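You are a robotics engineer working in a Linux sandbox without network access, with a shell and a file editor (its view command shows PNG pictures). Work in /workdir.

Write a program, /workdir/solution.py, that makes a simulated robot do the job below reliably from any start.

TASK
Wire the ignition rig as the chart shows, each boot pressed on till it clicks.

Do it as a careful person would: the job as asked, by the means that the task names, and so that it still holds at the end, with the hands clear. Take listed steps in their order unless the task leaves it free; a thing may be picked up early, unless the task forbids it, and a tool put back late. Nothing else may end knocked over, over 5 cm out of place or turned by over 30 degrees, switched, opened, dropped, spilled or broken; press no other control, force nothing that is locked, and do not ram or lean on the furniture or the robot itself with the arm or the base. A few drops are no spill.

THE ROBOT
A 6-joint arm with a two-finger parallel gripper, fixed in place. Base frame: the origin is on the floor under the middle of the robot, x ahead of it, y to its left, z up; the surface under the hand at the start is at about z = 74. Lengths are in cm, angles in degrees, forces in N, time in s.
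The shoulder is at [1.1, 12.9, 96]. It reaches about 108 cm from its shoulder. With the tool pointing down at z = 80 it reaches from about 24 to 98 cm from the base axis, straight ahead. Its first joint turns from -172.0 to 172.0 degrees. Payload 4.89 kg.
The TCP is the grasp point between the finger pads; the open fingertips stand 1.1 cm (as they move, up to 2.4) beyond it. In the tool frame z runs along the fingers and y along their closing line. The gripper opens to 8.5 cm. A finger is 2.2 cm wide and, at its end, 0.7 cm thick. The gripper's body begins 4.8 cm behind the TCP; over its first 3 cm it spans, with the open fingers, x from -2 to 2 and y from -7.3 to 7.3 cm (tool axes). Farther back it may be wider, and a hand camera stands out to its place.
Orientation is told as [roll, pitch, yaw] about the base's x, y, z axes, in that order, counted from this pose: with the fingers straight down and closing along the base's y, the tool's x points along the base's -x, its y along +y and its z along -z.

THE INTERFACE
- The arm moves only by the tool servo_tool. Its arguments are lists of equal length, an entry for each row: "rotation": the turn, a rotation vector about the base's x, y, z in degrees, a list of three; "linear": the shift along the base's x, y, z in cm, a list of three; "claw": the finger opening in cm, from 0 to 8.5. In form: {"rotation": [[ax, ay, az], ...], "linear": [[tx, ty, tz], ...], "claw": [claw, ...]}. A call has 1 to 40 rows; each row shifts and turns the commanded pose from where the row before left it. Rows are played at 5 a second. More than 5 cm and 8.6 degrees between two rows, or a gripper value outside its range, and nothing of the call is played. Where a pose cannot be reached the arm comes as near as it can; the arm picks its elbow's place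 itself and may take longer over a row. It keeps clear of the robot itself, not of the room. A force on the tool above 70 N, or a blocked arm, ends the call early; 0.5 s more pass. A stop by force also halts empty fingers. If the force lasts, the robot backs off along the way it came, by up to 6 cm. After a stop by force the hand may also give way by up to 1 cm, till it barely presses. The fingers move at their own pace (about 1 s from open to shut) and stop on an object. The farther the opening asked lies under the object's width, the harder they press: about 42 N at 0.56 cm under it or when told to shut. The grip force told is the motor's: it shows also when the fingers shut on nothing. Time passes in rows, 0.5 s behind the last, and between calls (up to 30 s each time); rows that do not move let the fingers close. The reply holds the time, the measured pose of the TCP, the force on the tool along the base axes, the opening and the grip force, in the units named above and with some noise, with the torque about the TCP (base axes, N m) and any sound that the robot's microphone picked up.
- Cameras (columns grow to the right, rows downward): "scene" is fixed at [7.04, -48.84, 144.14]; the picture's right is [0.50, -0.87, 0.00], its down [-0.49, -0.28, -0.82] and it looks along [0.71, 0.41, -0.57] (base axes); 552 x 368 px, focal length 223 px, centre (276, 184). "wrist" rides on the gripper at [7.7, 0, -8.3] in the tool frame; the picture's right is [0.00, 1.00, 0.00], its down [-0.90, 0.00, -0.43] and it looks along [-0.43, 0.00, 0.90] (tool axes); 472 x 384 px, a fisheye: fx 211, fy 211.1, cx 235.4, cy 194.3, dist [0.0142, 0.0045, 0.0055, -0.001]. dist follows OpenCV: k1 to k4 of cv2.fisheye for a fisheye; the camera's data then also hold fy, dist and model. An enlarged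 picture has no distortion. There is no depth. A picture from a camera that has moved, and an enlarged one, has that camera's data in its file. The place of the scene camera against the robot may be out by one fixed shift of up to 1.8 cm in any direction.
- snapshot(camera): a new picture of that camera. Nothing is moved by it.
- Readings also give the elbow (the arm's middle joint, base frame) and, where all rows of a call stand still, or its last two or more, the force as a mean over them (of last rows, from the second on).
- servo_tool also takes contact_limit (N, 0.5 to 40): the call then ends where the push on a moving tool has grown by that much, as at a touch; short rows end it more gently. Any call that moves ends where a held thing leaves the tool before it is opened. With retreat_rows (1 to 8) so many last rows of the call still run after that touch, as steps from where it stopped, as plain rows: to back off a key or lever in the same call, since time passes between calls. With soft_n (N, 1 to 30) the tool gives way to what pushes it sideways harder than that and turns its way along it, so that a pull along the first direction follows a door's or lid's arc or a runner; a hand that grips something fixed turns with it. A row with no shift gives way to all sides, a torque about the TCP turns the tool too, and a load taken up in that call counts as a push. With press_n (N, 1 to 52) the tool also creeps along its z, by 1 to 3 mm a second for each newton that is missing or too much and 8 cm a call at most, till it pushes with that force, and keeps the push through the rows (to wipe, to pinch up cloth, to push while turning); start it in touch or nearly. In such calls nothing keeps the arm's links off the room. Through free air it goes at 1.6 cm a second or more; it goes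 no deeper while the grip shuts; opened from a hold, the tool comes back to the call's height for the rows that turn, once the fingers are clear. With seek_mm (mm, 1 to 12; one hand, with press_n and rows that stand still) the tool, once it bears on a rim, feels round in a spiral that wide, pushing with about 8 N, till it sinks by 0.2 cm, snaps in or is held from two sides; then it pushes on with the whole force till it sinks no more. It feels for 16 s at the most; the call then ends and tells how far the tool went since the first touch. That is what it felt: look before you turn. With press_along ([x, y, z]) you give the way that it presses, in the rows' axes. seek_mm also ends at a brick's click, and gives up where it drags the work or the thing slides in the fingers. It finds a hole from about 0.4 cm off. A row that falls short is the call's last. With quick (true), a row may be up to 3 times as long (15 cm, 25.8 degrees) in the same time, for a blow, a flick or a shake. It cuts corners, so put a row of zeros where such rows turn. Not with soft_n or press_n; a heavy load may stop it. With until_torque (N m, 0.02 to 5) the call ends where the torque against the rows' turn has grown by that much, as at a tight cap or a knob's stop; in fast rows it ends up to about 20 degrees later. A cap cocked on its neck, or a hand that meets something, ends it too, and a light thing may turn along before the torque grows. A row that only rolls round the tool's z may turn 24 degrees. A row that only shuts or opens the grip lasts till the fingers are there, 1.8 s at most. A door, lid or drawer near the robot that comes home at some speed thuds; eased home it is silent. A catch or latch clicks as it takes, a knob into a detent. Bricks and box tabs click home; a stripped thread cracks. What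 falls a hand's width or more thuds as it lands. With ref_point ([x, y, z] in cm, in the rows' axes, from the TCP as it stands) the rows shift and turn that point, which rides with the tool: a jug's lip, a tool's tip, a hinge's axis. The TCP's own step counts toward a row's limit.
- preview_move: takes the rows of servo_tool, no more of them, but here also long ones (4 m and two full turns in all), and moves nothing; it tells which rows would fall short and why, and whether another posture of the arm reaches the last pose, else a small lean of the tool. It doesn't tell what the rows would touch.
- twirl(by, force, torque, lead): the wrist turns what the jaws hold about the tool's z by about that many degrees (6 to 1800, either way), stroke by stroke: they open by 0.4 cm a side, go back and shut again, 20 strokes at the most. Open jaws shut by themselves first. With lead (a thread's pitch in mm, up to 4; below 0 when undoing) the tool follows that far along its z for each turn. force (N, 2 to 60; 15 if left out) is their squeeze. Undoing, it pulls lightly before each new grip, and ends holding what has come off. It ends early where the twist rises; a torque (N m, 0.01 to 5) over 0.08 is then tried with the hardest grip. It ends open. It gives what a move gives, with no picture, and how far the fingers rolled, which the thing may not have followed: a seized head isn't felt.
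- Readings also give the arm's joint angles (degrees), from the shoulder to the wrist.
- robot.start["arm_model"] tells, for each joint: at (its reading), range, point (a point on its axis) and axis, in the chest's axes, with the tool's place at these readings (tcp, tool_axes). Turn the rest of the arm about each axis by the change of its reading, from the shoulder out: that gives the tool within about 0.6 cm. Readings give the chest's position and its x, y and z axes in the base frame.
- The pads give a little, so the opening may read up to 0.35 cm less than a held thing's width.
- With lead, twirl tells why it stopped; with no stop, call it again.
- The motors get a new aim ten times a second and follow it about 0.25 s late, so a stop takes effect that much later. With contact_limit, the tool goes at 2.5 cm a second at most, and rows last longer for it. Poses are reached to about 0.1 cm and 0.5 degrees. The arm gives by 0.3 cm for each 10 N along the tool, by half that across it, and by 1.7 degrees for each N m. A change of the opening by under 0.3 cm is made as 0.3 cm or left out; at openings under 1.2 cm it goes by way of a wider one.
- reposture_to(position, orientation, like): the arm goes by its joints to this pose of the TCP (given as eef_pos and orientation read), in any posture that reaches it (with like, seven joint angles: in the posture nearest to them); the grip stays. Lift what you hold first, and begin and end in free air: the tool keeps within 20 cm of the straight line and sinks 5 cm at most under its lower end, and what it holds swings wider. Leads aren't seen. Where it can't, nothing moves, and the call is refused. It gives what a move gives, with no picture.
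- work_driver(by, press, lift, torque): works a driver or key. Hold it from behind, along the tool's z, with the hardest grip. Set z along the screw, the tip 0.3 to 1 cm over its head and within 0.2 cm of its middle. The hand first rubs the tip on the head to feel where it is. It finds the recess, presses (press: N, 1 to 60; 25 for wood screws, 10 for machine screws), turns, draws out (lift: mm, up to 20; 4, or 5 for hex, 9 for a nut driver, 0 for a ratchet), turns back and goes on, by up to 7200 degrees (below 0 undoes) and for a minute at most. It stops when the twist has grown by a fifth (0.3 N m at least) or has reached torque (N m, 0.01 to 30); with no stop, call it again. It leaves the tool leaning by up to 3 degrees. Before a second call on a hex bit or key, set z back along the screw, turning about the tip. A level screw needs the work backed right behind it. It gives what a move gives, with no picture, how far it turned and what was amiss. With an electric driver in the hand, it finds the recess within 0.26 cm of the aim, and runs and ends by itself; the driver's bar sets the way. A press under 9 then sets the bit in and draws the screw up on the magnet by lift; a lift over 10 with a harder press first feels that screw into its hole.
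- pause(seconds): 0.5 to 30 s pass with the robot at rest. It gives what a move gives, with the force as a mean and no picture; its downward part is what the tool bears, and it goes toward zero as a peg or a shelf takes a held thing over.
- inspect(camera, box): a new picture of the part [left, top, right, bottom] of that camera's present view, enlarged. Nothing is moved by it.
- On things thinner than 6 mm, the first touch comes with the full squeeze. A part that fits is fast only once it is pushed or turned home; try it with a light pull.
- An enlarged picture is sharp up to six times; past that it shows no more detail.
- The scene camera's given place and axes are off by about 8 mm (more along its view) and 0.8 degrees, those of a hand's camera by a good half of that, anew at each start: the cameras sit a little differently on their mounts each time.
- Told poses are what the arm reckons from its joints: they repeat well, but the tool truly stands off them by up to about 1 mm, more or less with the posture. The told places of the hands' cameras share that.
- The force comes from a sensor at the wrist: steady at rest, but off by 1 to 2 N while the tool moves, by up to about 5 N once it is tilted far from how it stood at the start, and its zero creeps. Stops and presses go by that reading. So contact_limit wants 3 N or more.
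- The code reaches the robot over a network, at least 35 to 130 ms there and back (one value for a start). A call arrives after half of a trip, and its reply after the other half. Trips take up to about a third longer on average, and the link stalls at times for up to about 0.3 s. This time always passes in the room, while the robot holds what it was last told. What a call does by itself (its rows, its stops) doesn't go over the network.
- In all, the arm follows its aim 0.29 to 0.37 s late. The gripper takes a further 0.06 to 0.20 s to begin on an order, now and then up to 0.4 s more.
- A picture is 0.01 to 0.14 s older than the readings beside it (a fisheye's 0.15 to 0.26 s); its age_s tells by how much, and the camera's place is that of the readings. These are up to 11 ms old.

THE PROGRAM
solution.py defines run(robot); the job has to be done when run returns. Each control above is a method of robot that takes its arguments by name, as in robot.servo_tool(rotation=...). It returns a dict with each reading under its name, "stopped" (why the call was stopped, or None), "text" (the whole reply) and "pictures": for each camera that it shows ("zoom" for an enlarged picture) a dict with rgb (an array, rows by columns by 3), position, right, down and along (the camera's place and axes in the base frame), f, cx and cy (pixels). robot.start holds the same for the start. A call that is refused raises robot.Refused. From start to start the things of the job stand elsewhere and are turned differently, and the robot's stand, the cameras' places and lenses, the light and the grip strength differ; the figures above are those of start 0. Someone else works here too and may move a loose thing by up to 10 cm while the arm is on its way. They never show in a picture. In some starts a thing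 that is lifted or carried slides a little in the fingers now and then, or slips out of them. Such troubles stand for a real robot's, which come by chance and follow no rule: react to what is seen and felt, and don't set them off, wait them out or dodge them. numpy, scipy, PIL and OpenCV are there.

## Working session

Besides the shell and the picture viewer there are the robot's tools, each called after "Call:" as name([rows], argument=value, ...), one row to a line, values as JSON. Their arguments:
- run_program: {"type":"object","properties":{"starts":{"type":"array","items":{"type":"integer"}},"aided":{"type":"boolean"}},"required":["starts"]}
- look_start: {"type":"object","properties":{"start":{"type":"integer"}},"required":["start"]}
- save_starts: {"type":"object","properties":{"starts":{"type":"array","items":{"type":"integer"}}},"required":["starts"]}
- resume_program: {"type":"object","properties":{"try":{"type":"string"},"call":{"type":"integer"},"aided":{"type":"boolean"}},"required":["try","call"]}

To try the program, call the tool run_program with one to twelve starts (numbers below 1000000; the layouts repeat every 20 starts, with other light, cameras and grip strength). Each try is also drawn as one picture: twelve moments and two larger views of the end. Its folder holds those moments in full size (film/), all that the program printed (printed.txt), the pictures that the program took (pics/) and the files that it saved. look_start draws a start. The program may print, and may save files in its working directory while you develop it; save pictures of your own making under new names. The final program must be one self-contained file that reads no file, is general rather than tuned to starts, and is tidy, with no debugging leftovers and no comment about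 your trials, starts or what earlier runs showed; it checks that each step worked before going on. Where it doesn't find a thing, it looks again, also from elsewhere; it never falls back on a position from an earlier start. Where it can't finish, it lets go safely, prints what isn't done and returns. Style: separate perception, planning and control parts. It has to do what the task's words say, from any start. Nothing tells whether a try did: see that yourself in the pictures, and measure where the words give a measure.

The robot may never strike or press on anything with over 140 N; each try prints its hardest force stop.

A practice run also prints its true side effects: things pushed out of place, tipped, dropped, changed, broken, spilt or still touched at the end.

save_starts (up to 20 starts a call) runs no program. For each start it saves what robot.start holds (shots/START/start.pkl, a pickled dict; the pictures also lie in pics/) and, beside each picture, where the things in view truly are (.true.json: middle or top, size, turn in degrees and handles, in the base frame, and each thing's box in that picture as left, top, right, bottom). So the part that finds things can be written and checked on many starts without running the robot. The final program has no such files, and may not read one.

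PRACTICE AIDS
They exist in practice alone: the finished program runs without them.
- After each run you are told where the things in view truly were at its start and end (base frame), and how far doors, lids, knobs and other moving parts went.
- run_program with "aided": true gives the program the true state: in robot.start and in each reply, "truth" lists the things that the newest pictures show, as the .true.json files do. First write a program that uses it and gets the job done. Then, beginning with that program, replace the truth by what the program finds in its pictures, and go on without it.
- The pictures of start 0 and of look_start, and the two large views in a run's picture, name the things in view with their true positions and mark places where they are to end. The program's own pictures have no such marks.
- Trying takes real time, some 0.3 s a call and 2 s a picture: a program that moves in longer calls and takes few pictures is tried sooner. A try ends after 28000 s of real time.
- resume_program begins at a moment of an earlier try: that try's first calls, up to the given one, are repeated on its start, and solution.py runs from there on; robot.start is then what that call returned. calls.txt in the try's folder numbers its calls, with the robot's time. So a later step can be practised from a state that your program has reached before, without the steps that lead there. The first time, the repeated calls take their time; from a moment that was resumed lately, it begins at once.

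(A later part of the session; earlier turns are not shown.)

View /workdir/v/a.png

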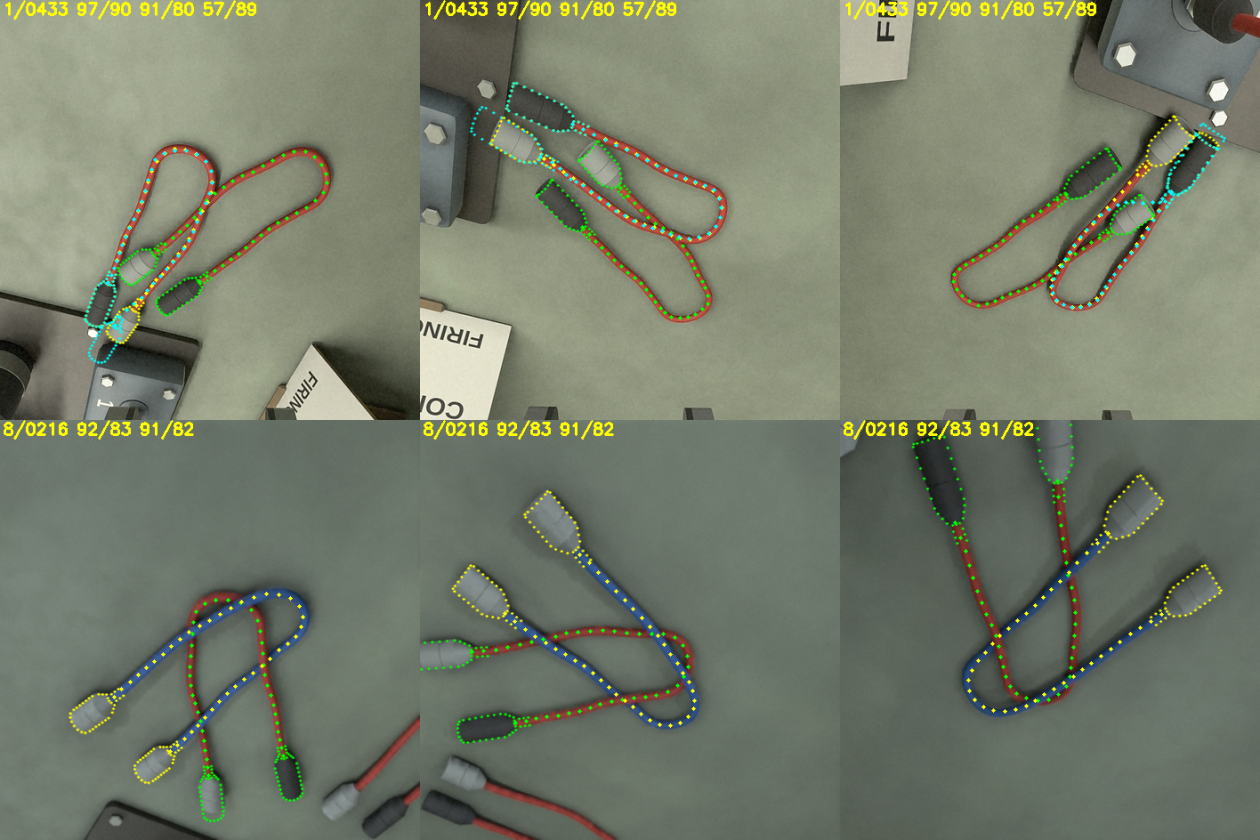

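```bash
cd /workdir && ls && wc -l src/*.py && cat build.sh && cat src/a_geometry.py
```

```text
ba0.py
ba1.py
build.sh
core.py
dev_log.py
dev_metro.py
dev_peek.py
dev_resume.py
dev_seek.py
dev_tmp.py
dv.py
e0.npy
ed.py
ev.py
ih.py
ih2.py
lg.sh
lib0.py
log.txt
mkresume.py
mont.py
o1.txt
o2.txt
ord_far.json
ord_far.txt
order.py
ortho.py
ov.py
pics
runs
s3a.txt
s3b.txt
shots
sim1.py
sim2.py
sim3.py
sim4.py
solution.py
src
src_v1
start0
t1.py
t10.py
t11.py
t12.py
t13.py
t14.py
t15.py
t16.py
t17.py
t18.py
t18_new.py
t19.py
t2.py
t20.py
t21.py
t22.py
t23.py
t24.py
t25.py
t26.py
t27.py
t28.py
t3.py
t4.py
t5.py
t6.py
t7.py
t8.py
t9.py
tr.py
v
z1.py
z2.py
  276 src/a_geometry.py
  629 src/b_perception.py
  644 src/c_planning.py
  114 src/d_control.py
  371 src/e_job.py
 2034 total
#!/bin/bash
cd /workdir; cat src/[a-z]_*.py > solution.py; cp solution.py core.py
if [ -n "$1" ]; then cat "$1" >> solution.py; fi
python3 -c "import solution"
"""Wire the ignition rig as its chart shows, pressing each boot on till it clicks.

A lead is picked up by one boot with a slanted hand, turned upright and pressed
on.  It keeps its U shape, so its other boot then hangs beside the first; that
one is found, taken and pressed on in turn.

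Lengths are in cm, angles in degrees, forces in N.
"""
from collections import Counter
from contextlib import suppress
from dataclasses import dataclass, replace
from functools import cache, cached_property, reduce
from heapq import merge
from itertools import combinations, groupby, islice, permutations, product

import cv2
import numpy as np
from scipy.ndimage import grey_erosion
from scipy.optimize import least_squares, linear_sum_assignment
from scipy.spatial import cKDTree
from scipy.spatial.transform import Rotation

# =============================================================================
# Geometry and the shapes of the parts
# =============================================================================

UP = np.array([0.0, 0.0, 1.0])
TOOL_DOWN = np.diag([-1.0, 1.0, -1.0])
CAMERA_IN_TOOL = np.array([7.7, 0.0, -8.3])
TABLE_GUESS = 74.0
BRASS_RADIUS = 0.37
CHAMFER = 0.04
CABLE_RADIUS = 0.28
CABLE_LENGTH = 29.5


class Setback(Exception):
    """A step did not work; the job can go on after a new look."""


class Stuck(Exception):
    """The job cannot go on."""


def unit(v):
    v = np.asarray(v, float)
    return v / np.maximum(np.linalg.norm(v, axis=-1, keepdims=True), 1e-9)


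def turn(vector):
    """Rotation matrix of a rotation vector."""
    return cv2.Rodrigues(np.radians(vector))[0]


def turn_of(matrix):
    """Rotation vector of a rotation matrix."""
    return Rotation.from_matrix(matrix).as_rotvec(degrees=True)


def bearing(angle):
    """Level unit vector at this angle from the x axis."""
    return np.array([np.cos(np.radians(angle)), np.sin(np.radians(angle)), 0.0])


def bearing_of(vector):
    return np.degrees(np.arctan2(vector[..., 1], vector[..., 0]))


def wrapped(angle):
    return (angle + 180) % 360 - 180


def angle_between(a, b):
    return np.degrees(np.arccos(np.clip(np.sum(unit(a) * unit(b), axis=-1), -1, 1)))


def across(axis):
    """Two unit vectors square to an axis and to each other."""
    first = unit(np.cross(axis, UP if abs(axis[2]) < 0.9 else [1.0, 0.0, 0.0]))
    return first, np.cross(axis, first)


def aligning(a, b):
    """The shortest rotation that takes direction a to direction b."""
    return turn(unit(np.cross(a, b)) * angle_between(a, b))


def length_of(curve):
    return np.linalg.norm(np.diff(curve, axis=0), axis=1).sum()


def resampled(curve, step):
    """Evenly spaced points on the line through the points of a curve."""
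    along = np.r_[0, np.cumsum(np.linalg.norm(np.diff(curve, axis=0), axis=1))]
    stops = np.linspace(0, along[-1], int(along[-1] / step) + 2)
    return np.column_stack([np.interp(stops, along, column) for column in np.transpose(curve)])


def segment_distance(points, a, b):
    share = np.clip((points - a) @ (b - a) / np.sum((b - a) ** 2), 0, 1)
    return np.linalg.norm(points - a - share[..., None] * (b - a), axis=-1)


@dataclass(frozen=True, eq=False)
class Pose:
    """A place and three axes (the columns of a rotation) in the base frame."""
    at: np.ndarray
    axes: np.ndarray

    def to_world(self, points):
        return np.asarray(points) @ self.axes.T + self.at

    def to_local(self, points):
        return (np.asarray(points) - self.at) @ self.axes

    def shifted(self, by):
        return Pose(self.at + by, self.axes)

    def backed(self, distance):
        """This tool pose, drawn back along the fingers."""
        return self.shifted(-distance * self.axes[:, 2])


def tool_axes(heading, tilt):
    """Fingers leaning from straight down toward a heading, the camera trailing."""
    return turn(UP * heading) @ turn([0, -tilt, 0]) @ TOOL_DOWN


@dataclass(frozen=True)
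class BootShape:
    """A cone from the cable to the shoulder, then a grooved tube to the mouth."""
    name: str
    neck: float
    radius: float
    shoulder: float
    groove: float
    length: float

    @property
    def flare(self):
        return (self.radius - self.neck) / self.shoulder


SHORT = BootShape("short", neck=0.39, radius=0.94, shoulder=0.9, groove=1.8, length=3.18)
LONG = BootShape("long", neck=0.39, radius=0.84, shoulder=0.9, groove=2.19, length=4.19)
PARTNERS = {"red": {SHORT: LONG, LONG: SHORT}, "blue": {SHORT: SHORT}}


@dataclass(frozen=True, eq=False)
class Boot:
    """The cable enters at `tip`; `axis` points from there to the mouth."""
    shape: BootShape
    colour: str
    tip: np.ndarray
    axis: np.ndarray
    support: float = 0.0

    @property
    def mouth(self):
        return self.tip + self.axis * self.shape.length

    @property
    def middle(self):
        return self.tip + self.axis * self.shape.length / 2

    @property
    def partner_shape(self):
        """The shape of the boot on the lead's other end."""
        return PARTNERS[self.colour][self.shape]

    def to_world(self, pose):
        return replace(self, tip=pose.to_world(self.tip), axis=pose.axes @ self.axis)

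    def to_local(self, pose):
        return replace(self, tip=pose.to_local(self.tip), axis=self.axis @ pose.axes)

    def distance(self, points):
        """About how far points lie outside the boot."""
        along, *aside = np.moveaxis((points - self.tip) @ np.column_stack([self.axis, *across(self.axis)]), -1, 0)
        off = np.sqrt(aside[0] ** 2 + aside[1] ** 2)
        radius = np.clip(self.shape.neck + self.shape.flare * along, self.shape.neck, self.shape.radius)
        return outside(off - radius, np.abs(along - self.shape.length / 2) - self.shape.length / 2)


@dataclass(frozen=True, eq=False)
class Lead:
    """A lead as far as it is known: one or both of its boots, and its cable from the first boot on."""
    boots: tuple
    cable: np.ndarray

    @property
    def colour(self):
        return self.boots[0].colour


def outside(*excess):
    """Signed distance from a box or cylinder, given the excess over each extent."""
    return np.sqrt(sum(np.maximum(part, 0) ** 2 for part in excess)) + np.minimum(reduce(np.maximum, excess), 0)


@dataclass(frozen=True, eq=False)
class Terminal:
    """An upright post that takes a boot; `depth` is how far a boot goes on."""
    name: str
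    shape: BootShape
    top: np.ndarray
    depth: float

    @property
    def seat(self):
        return self.top - UP * self.depth

    def seated_boot(self, colour):
        return Boot(self.shape, colour, self.seat + UP * self.shape.length, -UP, support=1.0)


@dataclass(frozen=True, eq=False)
class Wire:
    """Two terminals that the chart joins, and the colour of the lead for that."""
    colour: str
    ends: tuple

    def __str__(self):
        return f"the {self.colour} lead from the {self.ends[0].name} to the {self.ends[1].name}"


class Rig:
    """The rig.  Its frame stands on the table under the cap: x to the chart, y left."""

    TOWERS = {"rear left tower": (2.35, 2.35, 8.37), "rear right tower": (2.35, -2.35, 8.37),
              "front left tower": (-2.35, 2.35, 8.37), "front right tower": (-2.35, -2.35, 8.37),
              "centre tower": (0.0, 0.0, 9.57), "coil": (-0.7, 14.0, 10.93)}
    PLUGS = {f"plug {n + 1}": (12.0, 14.9 - 7.6 * n, 9.1) for n in range(4)}
    PLATE = ((-7.0, -14.5, 0.0), (16.5, 21.5, 0.85))
    HEAD = ((7.7, -12.0, 0.0), (15.4, 19.0, 4.2))
    BOLTS = ([(x, y, 1.35) for x in (-5.8, 6.6) for y in (-13.2, 20.2)]
             + [(x, y, 4.75) for x in (9.0, 14.5) for y in (-11.2, -4.0, 3.5, 11.0, 18.2)])
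    CAP_RADIUS, CAP_TOP, COIL_RADIUS, COIL_TOP = 4.5, 6.6, 2.6, 9.2
    CHART_FOOT, CHART_LEAN, CHART_SIZE = (25.7, 3.6, 0.0), 30.0, (41.5, 30.5)

    def __init__(self, origin, yaw):
        self.yaw = yaw
        self.frame = Pose(np.asarray(origin, float), turn(UP * yaw))
        self.table = self.frame.at[2]
        self.terminals = {name: Terminal(name, SHORT, self.frame.to_world(top), 1.4)
                          for name, top in self.TOWERS.items()}
        self.terminals.update({name: Terminal(name, LONG, self.frame.to_world(top), 2.0)
                               for name, top in self.PLUGS.items()})
        self.posts = (
            [(0, 0, self.CAP_TOP, self.CAP_RADIUS), (-0.7, 14.0, self.COIL_TOP, self.COIL_RADIUS)]
            + [(x, y, z, 0.65) for x, y, z in self.TOWERS.values()]
            + [(x, y, z - 1.45, 0.9) for x, y, z in self.TOWERS.values()]
            + [(x, y, z, 0.55) for x, y, z in self.PLUGS.values()]
            + [(x, y, z - 3.1, 0.95) for x, y, z in self.PLUGS.values()]
            + [(x, y, z, 0.6) for x, y, z in self.BOLTS])
        right, up = np.array([0.0, -1.0, 0.0]), turn([0, self.CHART_LEAN, 0]) @ UP
        self.chart = Pose(self.frame.to_world(self.CHART_FOOT),
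                          self.frame.axes @ np.column_stack([right, up, np.cross(right, up)]))

    def distance(self, points):
        """How far points lie from the rig and the chart."""
        local = self.frame.to_local(points)
        gaps = [outside(*np.moveaxis(np.maximum(low - local, local - high), -1, 0))
                for low, high in (self.PLATE, self.HEAD)]
        x, y, z = np.moveaxis(local, -1, 0).astype(np.float32, order="C")
        gaps += [outside(np.sqrt((x - a) ** 2 + (y - b) ** 2) - radius, z - top) for a, b, top, radius in self.posts]
        x, y, z = np.moveaxis(self.chart.to_local(points), -1, 0)
        width, height = self.CHART_SIZE
        gaps.append(outside(np.abs(x) - width / 2 - 1, y - height - 1, z - 1, -z - 14))
        return reduce(np.minimum, gaps)

    def screens(self, points):
        """Which points lie in the chart, the cap, the coil or the room that fitted leads take up."""
        local = self.frame.to_local(points)
        bows = np.all((local > (-5, -9, 8)) & (local < (14, 17, 24)), axis=-1)
        return bows | (self.distance(points) < 0.6)
```

```bash
cd /workdir && cat src/b_perception.py | head -420
```

```text
# =============================================================================
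# Perception
# =============================================================================

class View:
    """A picture with its camera; `mount` corrects the camera's told shift and turn."""

    def __init__(self, picture, mount):
        self.picture = picture
        self.rgb = picture["rgb"]
        told = np.column_stack([picture[key] for key in ("right", "down", "along")])
        self.camera = Pose(picture["position"] + told @ mount[:3], told @ turn(mount[3:]))
        self.centre = np.array([picture["cx"], picture["cy"]]) - 0.5
        self.focal = np.array([picture["f"], picture.get("fy", picture["f"])])
        self.fisheye = picture["dist"] if picture.get("model") == "fisheye" else None

    def _stretch(self, angle):
        return 1 + sum(k * angle ** (2 * n + 2) for n, k in enumerate(self.fisheye))

    def project(self, points):
        local = self.camera.to_local(points)
        if self.fisheye is None:
            return self.centre + self.focal * local[..., :2] / np.maximum(local[..., 2:], 1e-3)
        off = np.maximum(np.linalg.norm(local[..., :2], axis=-1, keepdims=True), 1e-9)
        angle = np.arctan2(off, local[..., 2:])
        return self.centre + self.focal * local[..., :2] / off * angle * self._stretch(angle)

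    def rays(self, pixels):
        flat = (np.asarray(pixels, float) - self.centre) / self.focal
        off = np.maximum(np.linalg.norm(flat, axis=-1, keepdims=True), 1e-9)
        angle = np.arctan(off)
        if self.fisheye is not None:
            for _ in range(6):
                angle = off / self._stretch(angle)
        return np.concatenate([flat / off * np.sin(angle), np.cos(angle)], axis=-1) @ self.camera.axes.T

    def scale(self, point):
        """Pixels to the cm at a point."""
        return self.focal[0] / max(self.camera.to_local(point)[2], 1.0)

    def shows(self, pixels, border=2):
        size = np.array(self.rgb.shape[1::-1])
        return np.all((pixels >= border) & (pixels <= size - 1 - border), axis=-1)

    def sample(self, image, pixels):
        """Values of one of this view's images at pixels; zero outside."""
        flat = np.clip(pixels.reshape(-1, 2), -9, 9999).astype(np.float32)
        rows = np.pad(flat, ((0, -len(flat) % 1024), (0, 0))).reshape(-1, 1024, 2)
        values = cv2.remap(image, rows, None, cv2.INTER_LINEAR)
        return values.reshape(-1, *image.shape[2:])[:len(flat)].reshape(pixels.shape[:-1] + image.shape[2:])

    @cached_property
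    def smooth(self):
        return cv2.GaussianBlur(self.rgb.astype(np.float32), (0, 0), 0.8) + 4

    @cached_property
    def tones(self):
        """The picture on a scale on which dark edges count nearly as much as bright ones."""
        return np.sqrt(self.smooth) * 8

    @cached_property
    def yellow(self):
        return self.smooth[..., 1] - self.smooth[..., 2]

    @cached_property
    def tints(self):
        """How red and how blue each pixel is, whatever its brightness."""
        red, green, blue = np.moveaxis(np.log(self.smooth), -1, 0)
        return {"red": red - green, "blue": blue - red}

    @cached_property
    def cables(self):
        """For each cable colour, how surely each pixel shows such a cable (0 to 1)."""
        red, green, blue = np.moveaxis(self.smooth, -1, 0)
        return {"red": np.clip((self.tints["red"] - 0.55) / 0.3, 0, 1) * np.clip((red - green - 15) / 20, 0, 1),
                "blue": np.clip((self.tints["blue"] - 0.4) / 0.3, 0, 1) * np.clip((blue - red - 10) / 15, 0, 1)}


def disc_kernel(radius):
    n = int(radius)
    kernel = (np.hypot(*np.mgrid[-n:n + 1, -n:n + 1]) <= radius).astype(np.float32)
    return kernel / kernel.sum()


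def grid(xs, ys, z):
    return np.stack(np.broadcast_arrays(xs[:, None], ys[None, :], z), axis=-1).astype(float)


# ---- The rig ----------------------------------------------------------------

def sight_rig(view):
    """The rig's rough place, from the red-brown cap and coil top; None if unseen."""
    step = 0.5
    points = grid(np.arange(20, 110, step), np.arange(-65, 65, step), TABLE_GUESS + 7.5)
    pixels = view.project(points)
    green, tint = view.sample(view.smooth[..., 1].copy(), pixels), view.sample(view.tints["red"], pixels)
    lit = green > 25
    brown = np.clip(tint - np.median(tint[lit]), 0, 0.3) * (green < 0.9 * np.median(green[lit]))
    caps = cv2.filter2D(brown, -1, disc_kernel(4.0 / step))
    cap = points.reshape(-1, 3)[caps.argmax()]
    coil_in_rig = np.array(Rig.TOWERS["coil"][:2])
    ring = np.abs(np.linalg.norm(points - cap, axis=-1) - np.linalg.norm(coil_in_rig)) < 1.5
    coils = cv2.filter2D(brown, -1, disc_kernel(2.0 / step)) * ring
    if min(caps.max(), coils.max()) < 0.15:
        return None
    dx, dy, _ = points.reshape(-1, 3)[coils.argmax()] - cap
    yaw = np.degrees(np.arctan2(dy, dx) - np.arctan2(*coil_in_rig[::-1]))
    return Rig([cap[0], cap[1], TABLE_GUESS], yaw)


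def yellow_spots(view, scale):
    """Pixels of the yellow spots that are about as large as a tower's brass top."""
    radius = BRASS_RADIUS * scale
    spots = cv2.GaussianBlur(view.yellow, (0, 0), 0.5 * radius) - cv2.GaussianBlur(view.yellow, (0, 0), 1.5 * radius)
    peaks = (spots >= cv2.dilate(spots, np.ones((int(3 * radius) | 1,) * 2))) & (spots > 0.25 * spots.max())
    return np.argwhere(peaks)[:, ::-1].astype(float)


def match_cap(view, rig, spots):
    """Pairs (tower number, pixel) for the cap, by the shift that lays its five towers on spots."""
    tops = rig.frame.to_world(list(Rig.TOWERS.values())[:5])
    expected, scale = view.project(tops), view.scale(tops[4])
    shifts = spots - expected[4]
    gaps = np.linalg.norm(expected[:, None] + shifts[:, None, None] - spots, axis=-1) / scale
    costs = gaps.min(axis=2).max(axis=1) + (np.linalg.norm(shifts, axis=1) > 5 * scale)
    if not len(costs) or costs.min() > 1.0:
        return []
    return list(enumerate(spots[gaps[costs.argmin()].argmin(axis=1)]))


def brass_top(view, top):
    """The exact pixel of the brass disc that is expected at `top`; None if it does not show."""
    steps = np.linspace(-1.7, 1.7, 35) * BRASS_RADIUS
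    offsets = grid(steps, steps, 0.0)
    off = np.linalg.norm(offsets, axis=-1) / BRASS_RADIUS
    for _ in range(6):
        pixels = view.project(top + offsets)
        patch = view.sample(view.yellow, pixels)
        low, high = np.median(patch[(off > 1.25) & (off < 1.6)]), np.median(patch[off < 0.6])
        weight = np.clip(2 * (patch - low) / max(high - low, 1.0) - 0.5, 1e-6, 1) * (off < 1.4)
        top = top + np.tensordot(weight, offsets, 2) / weight.sum()
    whole = view.shows(pixels).all() and 0.7 < weight.sum() / np.sum(off < 1) < 1.3
    return view.project(top) if whole and high - low > 10 else None


def calibrate(pictures, rig):
    """The rig's exact place and the camera's mount error."""
    towers = np.array(list(Rig.TOWERS.values()))
    state = np.r_[np.zeros(6), rig.frame.at, rig.yaw]
    views = [View(picture, state[:6]) for picture in pictures]
    scales = [view.scale(rig.frame.to_world(towers[4])) for view in views]
    matches = [match_cap(view, rig, yellow_spots(view, scale)) for view, scale in zip(views, scales)]

    def errors(x):
        tops = towers @ turn(UP * x[9]).T + x[6:9]
        misses = [(View(picture, x[:6]).project(tops)[[n for n, _ in pairs]] - [at for _, at in pairs]) / scale
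                  for picture, pairs, scale in zip(pictures, matches, scales) if pairs]
        return np.concatenate([miss.ravel() for miss in misses] + [0.02 * x[:6]])

    for _ in range(3):
        if sum(len(pairs) >= 5 for pairs in matches) < 3:
            raise Setback("the cap's towers do not show")
        fit = least_squares(errors, state, loss="soft_l1", f_scale=0.02)
        state = fit.x
        rig = Rig(state[6:9], state[9])
        views = [View(picture, state[:6]) for picture in pictures]
        found = [[brass_top(view, top) for top in rig.frame.to_world(towers)] for view in views]
        matches = [[(n, at) for n, at in enumerate(row) if at is not None] for row in found]
    if sum(len(pairs) == len(towers) for pairs in matches) < 2 or np.percentile(np.abs(fit.fun), 85) > 0.05:
        raise Setback("the views of the rig disagree")
    return rig, state[:6]


# ---- The chart --------------------------------------------------------------

def read_chart(view, rig):
    """For each plug the tower that the chart marks with its number; None if it is not legible."""
    step, shrink = 0.05, 0.68

    def patch(middle, half_width, half_height, step):
        points = grid(np.arange(-half_width, half_width, step), np.arange(-half_height, half_height, step), 0.0)
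        return view.sample(view.smooth, view.project(rig.chart.to_world(points + [*middle, 0])))

    sheet = np.log(np.maximum(patch((0, 15), 20, 14, 0.2), 1))
    brown = sheet[..., 0] - sheet[..., 2]
    fill = cv2.filter2D(np.clip(brown - np.median(brown), 0, 0.3), -1, disc_kernel(4.9 / 0.2))
    cap = np.array(np.unravel_index(fill.argmax(), fill.shape)) * 0.2 + [-20, 1]
    towers = list(Rig.TOWERS)[:4]
    marks = [patch(cap + [-y, x], 1.3, 1.5, step * shrink)[..., 1].copy() for x, y, _ in map(Rig.TOWERS.get, towers)]
    likeness = []
    for _, y, _ in Rig.PLUGS.values():
        label = patch(cap + [-y, 14.3], 1.5, 1.4, step)[..., 1]
        ink = np.argwhere(label < (label.min() + np.median(label)) / 2)
        if len(ink) < 50:
            return None
        glyph = patch(cap + [-y, 14.3] + (ink.min(axis=0) + ink.max(axis=0)) / 2 * step - [1.5, 1.4], 1.0, 1.25, step)
        likeness.append([cv2.matchTemplate(mark, glyph[..., 1].copy(), cv2.TM_CCOEFF_NORMED).max() for mark in marks])
    plugs, places = linear_sum_assignment(likeness, maximize=True)
    if np.array(likeness)[plugs, places].min() < 0.75:
        return None
    return {plug: towers[place] for plug, place in zip(Rig.PLUGS, places)}


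# ---- Cables -----------------------------------------------------------------

def cable_ends(view, colour, scale):
    """Pixels at which a cable of this colour stops."""
    shrink = min(1.0, 6 / (2 * CABLE_RADIUS * scale))
    mask = cv2.resize(view.cables[colour], None, fx=shrink, fy=shrink, interpolation=cv2.INTER_AREA)
    width = 2 * CABLE_RADIUS * scale * shrink
    n = int(2.6 * width) + 1
    v, u = np.mgrid[-n:n + 1, -n:n + 1]
    ends = np.zeros_like(mask)

    def cover(along, side, first, last, half_width):
        inside = np.minimum(np.minimum(along - first * width, last * width - along), half_width * width - np.abs(side))
        kernel = np.clip(inside + 0.5, 0, 1).astype(np.float32)
        return cv2.filter2D(mask, -1, kernel / kernel.sum())

    for angle in np.radians(np.arange(0, 360, 15)):
        frame = u * np.cos(angle) + v * np.sin(angle), v * np.cos(angle) - u * np.sin(angle)
        near, far, ahead = cover(*frame, -0.9, 0, 0.4), cover(*frame, -2.4, -1.5, 0.3), cover(*frame, 0, 1.2, 1.1)
        ends = np.maximum(ends, np.minimum(near, 1.4 * far) - 2.2 * ahead)
    peaks = (ends >= cv2.dilate(ends, np.ones((int(width) | 1,) * 2))) & (ends > 0.45)
    return (np.argwhere(peaks)[:, ::-1] + 0.5) / shrink - 0.5


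def crossing(view_a, pixels_a, view_b, pixels_b, slack):
    """Points at which rays of one view pass rays of another within `slack`."""
    a, b = view_a.rays(pixels_a)[:, None], view_b.rays(pixels_b)[None]
    base, cosine = view_b.camera.at - view_a.camera.at, np.sum(a * b, axis=-1)
    along_a = (a @ base - cosine * (b @ base)) / np.maximum(1 - cosine ** 2, 1e-6)
    along_b = along_a * cosine - b @ base
    on_a, on_b = view_a.camera.at + along_a[..., None] * a, view_b.camera.at + along_b[..., None] * b
    return ((on_a + on_b) / 2)[np.linalg.norm(on_a - on_b, axis=-1) < slack]


def cable_cloud(views, colour, low, high):
    """Points between two heights that all the views, at least three, show as cable."""
    clouds = []
    for view in views[:2]:
        mask = (view.cables[colour] > 0.5).astype(np.uint8)
        depth = cv2.distanceTransform(mask, cv2.DIST_L2, 3)
        spine = np.argwhere((depth > 1.5) & (depth >= cv2.dilate(depth, np.ones((3, 3))) - 0.5))[:, ::-1]
        rays = view.rays(spine[::3])
        rays = rays[rays[:, 2] < -0.2]
        if not len(rays):
            continue
        heights = np.arange(low, high, 0.15) - view.camera.at[2]
        points = view.camera.at + rays[:, None] * (heights / rays[:, 2:])[..., None]
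        votes, seen = 0, 0
        for other in views:
            pixels = other.project(points)
            votes = votes + other.sample(cv2.GaussianBlur(other.cables[colour], (0, 0), 2), pixels)
            seen = seen + other.shows(pixels)
        merit = np.where(seen >= 3, votes / np.maximum(seen, 1), 0)
        best = merit.max(axis=1, keepdims=True)
        near = (merit > best - 0.05) & (np.abs(np.arange(len(heights)) - merit.argmax(axis=1)[:, None]) < 6)
        clouds.append(((points * near[..., None]).sum(axis=1) / near.sum(axis=1)[:, None])[best[:, 0] > 0.82])
    cloud = np.concatenate(clouds + [np.zeros((0, 3))])
    cloud = cloud[np.unique(np.round(cloud / 0.3), axis=0, return_index=True)[1]]
    return cloud[cKDTree(cloud).query_ball_point(cloud, 0.9, return_length=True) >= 4]


# ---- Boots ------------------------------------------------------------------

def outline(boot, eye, count=7):
    """Points on the boot's visible edges with their tangents, in the boot's own terms.

    A point is (distance from the tip, radius, angle from the side that faces
    the eye); the last column tells whether its edge runs round the boot.
    """
    shape = boot.shape
    to_eye = eye - boot.middle
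    ahead = to_eye @ boot.axis
    aside = max(np.linalg.norm(to_eye - ahead * boot.axis), 1e-3)
    rows = []

    def flanks(first, last, start_radius, slope, n):
        for along in np.linspace(first, last, n):
            radius = start_radius + slope * along
            cosine = (radius + slope * (ahead + shape.length / 2 - along)) / aside
            if abs(cosine) < 0.9:
                rows.extend((along, radius, side * np.arccos(cosine), slope, 0) for side in (-1, 1))

    def ring(along, radius, first, last, n):
        rows.extend((along, radius, angle, 0, 1) for angle in np.radians(np.linspace(first, last, n)))

    flanks(shape.shoulder + 0.15, shape.length - 0.15, shape.radius, 0, count)
    flanks(0.15, shape.shoulder - 0.15, shape.neck, shape.flare, count // 2)
    flanks(-1.0, -0.3 - max(0.0, ahead / aside) * shape.radius * 0.5, CABLE_RADIUS, 0, count // 2)
    ring(shape.length, shape.radius, -65, 65, count)
    if ahead > 0.3 * aside:
        ring(shape.length, shape.radius, 115, 245, count)
    if ahead < 0.3 * aside:
        ring(0, CABLE_RADIUS, -45, 45, 3)
    if -ahead * shape.flare > 1.3 * aside:
        ring(shape.shoulder, shape.radius, 100, 150, count // 2)
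        ring(shape.shoulder, shape.radius, 210, 260, count // 2)
    return np.array(rows)


def outline_points(boot, eye, rows):
    """The places and tangents in space of the rows of an outline."""
    along, radius, angle, slope, is_ring = (column[:, None] for column in rows.T)
    side = unit(np.cross(boot.axis, eye - boot.middle))
    front = np.cross(side, boot.axis)
    outward = front * np.cos(angle) + side * np.sin(angle)
    tangents = np.where(is_ring, np.cross(boot.axis, outward), boot.axis + slope * outward)
    return boot.tip + along * boot.axis + radius * outward, tangents


def edges_near(view, boot, rows, reach):
    """For each outline point: the best edge pixel within `reach`, the normal and the edge's strength."""
    points, tangents = outline_points(boot, view.camera.at, rows)
    pixels, scale = view.project(points), view.scale(boot.middle)
    along = unit(view.project(points + 0.02 * tangents) - pixels)
    normals = along[:, ::-1] * [1, -1]
    span = max(2.0, reach * scale)
    steps = np.arange(-np.ceil(span) - 2, np.ceil(span) + 2.1, 0.5)
    spread = np.linspace(-1, 1, 3) * max(1.5, 0.06 * scale)
    lines = (pixels[:, None, None] + steps[:, None, None] * normals[:, None, None]
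             + spread[:, None] * along[:, None, None])
    tones = view.sample(view.tones, lines).mean(axis=2)
    slopes = np.linalg.norm(tones[:, 4:] - tones[:, :-4], axis=-1) / 2
    steps = steps[2:-2]
    inner = slopes[:, 1:-1]
    crests = (inner >= slopes[:, :-2]) & (inner >= slopes[:, 2:])
    merit = np.sqrt(inner) * crests * np.exp(-0.5 * (steps[1:-1] / span) ** 2)
    best, each = merit.argmax(axis=1) + 1, np.arange(len(rows))
    before, peak, after = slopes[each, best - 1], slopes[each, best], slopes[each, best + 1]
    offset = steps[best] + 0.25 * np.clip((after - before) / np.maximum(2 * peak - before - after, 1e-6), -1, 1)
    seen = view.shows(lines[:, [0, -1], 1]).all(axis=1)
    strength = np.clip(peak / 2.0 - 0.3, 0, 1) * (merit.max(axis=1) > 0)
    return pixels + offset[:, None] * normals, normals, np.where(seen, strength, np.nan)


def nudged(boot, change):
    """The boot shifted by change[:3] and swung about its middle by change[3:] (cm at its ends)."""
    axis = unit(boot.axis + change[3:] @ np.array(across(boot.axis)) / (boot.shape.length / 2))
    return replace(boot, tip=boot.middle + change[:3] - axis * boot.shape.length / 2, axis=axis)


def fit_boot(views, boot, reaches=(0.35, 0.25, 0.15, 0.1, 0.06, 0.06), leash=None):
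    """The boot moved so that its outline lies on edges in the views.

    `leash(boot)` gives further errors that are to stay small, for what a
    single view leaves open.  The result's support is the share of its outline
    that lies on an edge; of several views the worst is left out.
    """
    for reach in reaches:
        found = []
        for view in views:
            rows = outline(boot, view.camera.at)
            found.append((view, rows, *edges_near(view, boot, rows, reach)))

        def misses(trial):
            return np.concatenate([
                np.sum((view.project(outline_points(trial, view.camera.at, rows)[0]) - edges) * normals, axis=1)
                / view.scale(boot.middle) for view, rows, edges, normals, _ in found])

        def errors(change):
            trial = nudged(boot, change)
            return np.r_[misses(trial), leash(trial) if leash else []]

        strength = np.concatenate([row[-1] for row in found])
        start = errors(np.zeros(5))
        slopes = np.column_stack([(errors(1e-3 * step) - start) / 1e-3 for step in np.eye(5)])
        change, weights = np.zeros(5), np.ones(len(start))
        for _ in range(6):
            left = (start + slopes @ change)[:len(strength)]
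            weights[:len(strength)] = np.nan_to_num(strength) / (1 + (left / (0.3 * reach)) ** 2)
            weighted = slopes.T * weights
            change = -np.linalg.solve(weighted @ slopes + 0.02 * np.eye(5), weighted @ start)
        boot = nudged(boot, change)
    slack = max(0.035, 1.0 / np.mean([view.scale(boot.middle) for view in views]))
    on_edge = np.split(strength * (np.abs(misses(boot)) < slack), np.cumsum([len(row[1]) for row in found])[:-1])
    shares = sorted(np.nansum(part) / max(np.isfinite(part).sum(), 0.7 * len(part)) for part in on_edge)
    return replace(boot, support=float(np.mean(shares[1:] if len(shares) > 2 else shares)))


def cable_behind(views, colour, tip, axes):
    """For each axis, how well the views show cable behind the tip and none ahead of it."""
    merit, seen = 0.0, 0
    for view in views:
        if view.shows(view.project(tip)):
            soft = cv2.GaussianBlur(view.cables[colour], (0, 0), 0.12 * view.scale(tip))
            line = view.sample(soft, view.project(tip + axes[:, None] * np.array(
                [-1.8, -1.4, -1.0, -0.6, 1.0, 1.6, 2.2])[:, None]))
            merit, seen = merit + line[:, :4].mean(axis=1) - line[:, 4:].mean(axis=1), seen + 1
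    return merit / max(seen, 2) * np.ones(len(axes))


def directions(count):
    """Unit vectors spread evenly over the sphere."""
    n = np.arange(count) + 0.5
    z, angle = 1 - 2 * n / count, np.pi * (1 + 5 ** 0.5) * n
    return np.column_stack([np.sqrt(1 - z * z) * np.cos(angle), np.sqrt(1 - z * z) * np.sin(angle), z])


def best_fit(views, boot, shapes):
    """The boot fitted to the views in one of these shapes; a doubtful fit is tried again from beside where it ended."""
    def best_of(starts):
        return max((fit_boot(views, start) for start in starts), key=lambda fit: fit.support)

    best, before = best_of(replace(boot, shape=shape) for shape in shapes), 0.27
    while before + 0.03 < best.support < 0.75:
        changes = np.vstack([np.r_[UP, 0, 0], np.r_[best.axis, 0, 0], np.eye(5)[3:]])
        starts = [nudged(best, size * change) for change in changes for size in (0.35, -0.35)]
        starts += [replace(best, shape=shape, axis=unit(best.axis * [1, 1, steep])) for shape in shapes for steep in (1, 0.1)]
        best, before = max(best, best_of(starts), key=lambda fit: fit.support), best.support
    return best


def boot_at(views, colour, shapes, tip):
    """The boot that the views show on a cable's end; None if there is none of these shapes."""
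    axes = directions(1500)
    merit = cable_behind(views, colour, tip, axes)
```

```bash
cd /workdir && sed -n 420,640p src/b_perception.py
```

```text
    merit = cable_behind(views, colour, tip, axes)
    if merit.max() < 0.5:
        return None
    fit = best_fit(views, Boot(SHORT, colour, tip, unit(axes[merit > merit.max() - 0.04].mean(axis=0))), shapes)
    return fit if fit.support > 0.5 and cable_behind(views, colour, fit.tip, fit.axis[None])[0] > 0.4 else None


def distinct(views, fits, known=()):
    """The best of the fits, less those that better or known boots account for in space or in most views."""
    boots = []
    for boot in sorted(filter(None, fits), key=lambda fit: -fit.support):
        sights = unit([view.camera.at - boot.middle for view in views])
        lines = boot.middle + sights[:, None] * np.arange(-9, 9.1, 0.3)[:, None]
        gaps = reduce(np.minimum, (other.distance(lines) for other in (*known, *boots)), np.ones(lines.shape[:2]))
        hidden = np.mean(gaps.min(axis=1) < 0.1) > 0.5 and boot.support < 0.75
        if gaps[0, lines.shape[1] // 2] > 0.2 and not hidden:
            boots.append(boot)
    return boots


def find_boots(views, centre, radius, rig, colours=("red", "blue")):
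    """All boots that the views show within a radius of a point, the plainest first."""
    fits = []
    for colour in colours:
        ends = [(view, cable_ends(view, colour, view.scale(centre))) for view in views]
        tips = np.concatenate([crossing(*a, *b, 0.3) for a, b in combinations(ends, 2)])
        tips = tips[(np.linalg.norm(tips - centre, axis=1) < radius) & (tips[:, 2] > rig.table)]
        tips = tips[rig.distance(tips) > -0.7]
        while len(tips):
            near = np.linalg.norm(tips[:, None] - tips[None], axis=-1) < 0.45
            group = near[near.sum(axis=1).argmax()]
            fits.append(boot_at(views, colour, PARTNERS[colour], tips[group].mean(axis=0)))
            tips = tips[~group]
    return distinct(views, fits)


def sits_home(views, seated):
    """Whether the views show a boot just where it is when it is home."""
    seen = fit_boot(views, seated, reaches=(0.2, 0.12, 0.08, 0.06))
    return seen.support > 0.55 and np.linalg.norm(seen.middle - seated.middle) < 0.3


def likeness(view, boot, tips, axes):
    """How well (0 to 1) the view shows each mark of a boot, for each place and axis.

    The marks are the cable's colour, entry and flanks, the cone's flanks, the shoulder, the groove and
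    the mouth.  The tube's flanks are left out, as they cannot be told from the fingers beside them.
    """
    shape, tips, axes = boot.shape, tips[:, None], axes[:, None]
    side = unit(np.cross(axes, view.camera.at - tips))
    front = np.cross(side, axes)
    ahead, aside = (np.sum((view.camera.at - tips) * way, axis=-1, keepdims=True) for way in (axes, front))
    blur = 1.5 / view.scale(tips.mean(axis=(0, 1)))

    def seen(image, along, radius, angle):
        outward = front * np.cos(angle) + side * np.sin(angle)
        return view.sample(image, view.project(tips + along * axes + radius * outward))

    def strength(contrast, pieces, usual):
        size = np.linalg.norm(contrast.reshape(len(tips), pieces, -1, 3).mean(axis=2), axis=-1)
        return np.mean(size / (size + usual), axis=1)

    def ring(along, radius, profile, pieces, usual):
        angle = np.radians(np.linspace(-60, 60, 4 * pieces))[:, None]
        return strength(sum(weight * seen(view.tones, along + step * blur, radius, angle)
                            for step, weight in profile), pieces, usual)

    def flanks(first, last, start_radius, slope, usual):
        along = np.tile(np.linspace(first, last, 4), 2)[:, None]
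        radius = start_radius + slope * along
        angle = np.repeat([-1, 1], 4)[:, None] * np.arccos(np.clip((radius + slope * (ahead - along)) / aside, -1, 1))
        outer, inner = (seen(view.tones, along, radius + step * blur, angle) for step in (1, -1))
        return strength(outer - inner, 2, usual)

    edge, line = ((-1, -1), (1, 1)), ((-2, -1), (0, 2), (2, -1))
    behind, before = (seen(view.cables[boot.colour], along, CABLE_RADIUS, np.radians([[-30], [0], [30]])).mean(axis=1)
                      for along in (-0.15, 0.15))
    return np.array([behind - before, ring(0, CABLE_RADIUS, edge, 1, 25), flanks(-0.6, -0.25, CABLE_RADIUS, 0, 25),
                     flanks(0.1, 0.65, shape.neck, shape.flare, 12), ring(shape.shoulder - CHAMFER, shape.radius, edge, 2, 8),
                     ring(shape.groove, shape.radius, line, 2, 8), ring(shape.length, shape.radius - CHAMFER, edge, 3, 12)])


def boot_in_hand(view, tool, expected):
    """The boot between the fingers, in the tool's frame, searched for around where it was.

    First the cable's entry is found in the picture, then its depth and the
    boot's slant.  One view tells little about these two, so a change of them
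    has to earn its place.
    """
    eye, best = tool.to_local(view.camera.at), expected
    entry, whole = slice(0, 3), slice(None)
    for marks, spans, steps in ((entry, (1.4, 0.2, 0, 0), (0.02, 0.02, 1, 1)),
                                (whole, (0.08, 0, 1.3, 30), (0.02, 1, 0.065, 1.5)),
                                (whole, (0.02, 0.03, 0.12, 2), (0.01, 0.01, 0.03, 0.5))):
        changes = np.array(list(product(*(np.arange(-span, span + step / 2, step) for span, step in zip(spans, steps)))))
        sight = unit(best.tip - eye)
        tips = best.tip + changes[:, :3] @ [np.cross([0, 1, 0], sight), [0, 1, 0], sight]
        slants = slant_of(best) + changes[:, 3]
        axes = np.column_stack([np.sin(np.radians(slants)), 0 * slants, np.cos(np.radians(slants))])
        merit = likeness(view, expected, tool.to_world(tips), axes @ tool.axes.T)[marks].mean(axis=0)
        doubt = np.log1p(((tips - expected.tip) @ sight / 0.3) ** 2) + np.log1p(((slants - slant_of(expected)) / 4) ** 2)
        n = np.argmax(merit - 0.02 * doubt)
        best = replace(expected, tip=tips[n], axis=axes[n], support=merit[n])
    return centred(best)


def slant_of(held):
    """The angle between the fingers and a boot that is given in the tool's frame."""
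    return np.degrees(np.arctan2(held.axis[0], held.axis[2]))


def centred(held):
    """A boot in the tool's frame, set midway between the pads."""
    return replace(held, tip=held.tip * [1, 0, 1], axis=unit(held.axis * [1, 0, 1]))


# ---- Leads ------------------------------------------------------------------

def trace_cable(views, boot, others):
    """The course of a boot's cable, and that one of the other boots at which it ends (None if at none).

    The cable is followed a centimetre at a time, along the likeliest few hundred courses at once.
    """
    def misfit(length):
        return 0.7 * np.maximum(0, np.abs(length - CABLE_LENGTH) - 1)

    ridges = [cv2.GaussianBlur(view.cables[boot.colour], (0, 0), 0.2 * view.scale(boot.tip)) for view in views]
    others = [other for other in others
              if other is not boot and (other.colour, other.shape) == (boot.colour, boot.partner_shape)]
    ways = directions(500)
    paths, heads, scores = boot.tip[None, None], -boot.axis[None], np.zeros(1)
    endings = []
    for length in range(1, int(CABLE_LENGTH) + 4):
        bends = 1 - heads @ ways.T
        path, way = np.nonzero(bends < 0.42)
        points = paths[path, -1] + ways[way]
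        merit = scores[path] - 1.2 * bends[path, way]
        for view, ridge in zip(views, ridges):
            pixels = view.project(points)
            merit += np.where(view.shows(pixels), view.sample(ridge, pixels) - 0.5, -0.05) / len(views)
        order = np.argsort(-merit)[:5000]
        cells = np.round(points[order] / 0.25).astype(int) @ [1, 2 ** 12, 2 ** 24]
        keep = order[np.sort(np.unique(cells, return_index=True)[1])[:400]]
        paths, heads, scores = np.concatenate([paths[path[keep]], points[keep, None]], axis=1), ways[way[keep]], merit[keep]
        if length > CABLE_LENGTH - 4:
            endings.append((scores[0] - 3 - misfit(length), paths[0], None))
            for other in others:
                misses = segment_distance(paths[:, -1], other.tip - 0.3 * other.axis, other.tip - 1.5 * other.axis)
                merit = (scores - 2 * misses - 2 * (1 - heads @ other.axis) + 2 * (other.support - 0.8)
                         - misfit(length + np.linalg.norm(paths[:, -1] - other.tip, axis=1)))
                endings.append((merit.max(), np.vstack([paths[merit.argmax()], other.tip]), other))
    _, course, partner = max(endings, key=lambda ending: ending[0])
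    return resampled(course, 0.4), partner


def follow_lead(views, boot, others):
    """The lead of a boot; its other boot is one of `others`, or else is looked for where the cable stops."""
    cable, partner = trace_cable(views, boot, others)
    if partner is None:
        onward = unit(cable[-1] - cable[-4])
        fits = [boot_at(views, boot.colour, [boot.partner_shape], cable[-1] + shift * onward) for shift in (-1.2, -0.6, 0, 0.6)]
        fits = distinct(views, fits, [boot, *(other for other in others if other.support > 0.7)])
        if fits:
            cable, partner = trace_cable(views, boot, fits)
    return Lead((boot, partner) if partner else (boot,), cable)


def find_leads(views, centre, radius, rig, known):
    """The leads of all plain boots round a point, but for the known leads."""
    def apart_from(lead, boots):
        """The boots that are neither a lead's own nor a trick of the light on its cable."""
        plain = [boot for boot in boots if boot.support > 0.65 or boot.distance(lead.cable).min() > 0.2]
        return distinct(views, plain, lead.boots)

    boots, leads = find_boots(views, centre, radius, rig), []
    for lead in known:
        boots = apart_from(lead, boots)
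    while boots:
        lead = follow_lead(views, boots[0], boots)
        if boots[0].support > (0.6 if len(lead.boots) == 2 else 0.68):
            leads.append(lead)
        boots = apart_from(lead, boots) if len(lead.boots) == 2 else boots[1:]
    return leads


def lead_patches(view, rig):
    """(colour, points) for each patch of cable that lies on the table in an overview."""
    step = 0.4
    points = grid(np.arange(15, 110, step), np.arange(-75, 65, step), rig.table + CABLE_RADIUS)
    pixels = view.project(points)
    patches = []
    for colour, tint in view.tints.items():
        tint, bright = view.sample(tint, pixels), view.sample(view.smooth, pixels).max(axis=-1) > 40
        thin = cv2.morphologyEx(np.maximum(tint, np.median(tint[bright])), cv2.MORPH_TOPHAT, np.ones((7, 7)))
        lit = (thin > 0.25) & bright & view.shows(pixels, 8)
        spots = points[lit]
        lines = spots[:, None] + unit(view.camera.at - spots)[:, None] * np.arange(2.0, 45, 1.0)[:, None]
        lit[lit] = ~rig.screens(lines).any(axis=1)
        count, labels = cv2.connectedComponents(cv2.dilate(lit.astype(np.uint8), np.ones((3, 3))))
        patches += [(colour, points[lit & (labels == label)]) for label in range(1, count)]
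    return [(colour, patch) for colour, patch in patches if len(patch) * step ** 2 > 4]


def plainest_first(patches, colour):
    """The patches of a colour; first those that hold one lead and touch no other."""
    def tangle(patch):
        touches = any(kind != colour and cKDTree(other).query(patch)[0].min() < 1.5 for kind, other in patches)
        return abs(len(patch) / 175 - 1) + touches

    return sorted((patch for kind, patch in patches if kind == colour), key=tangle)
```

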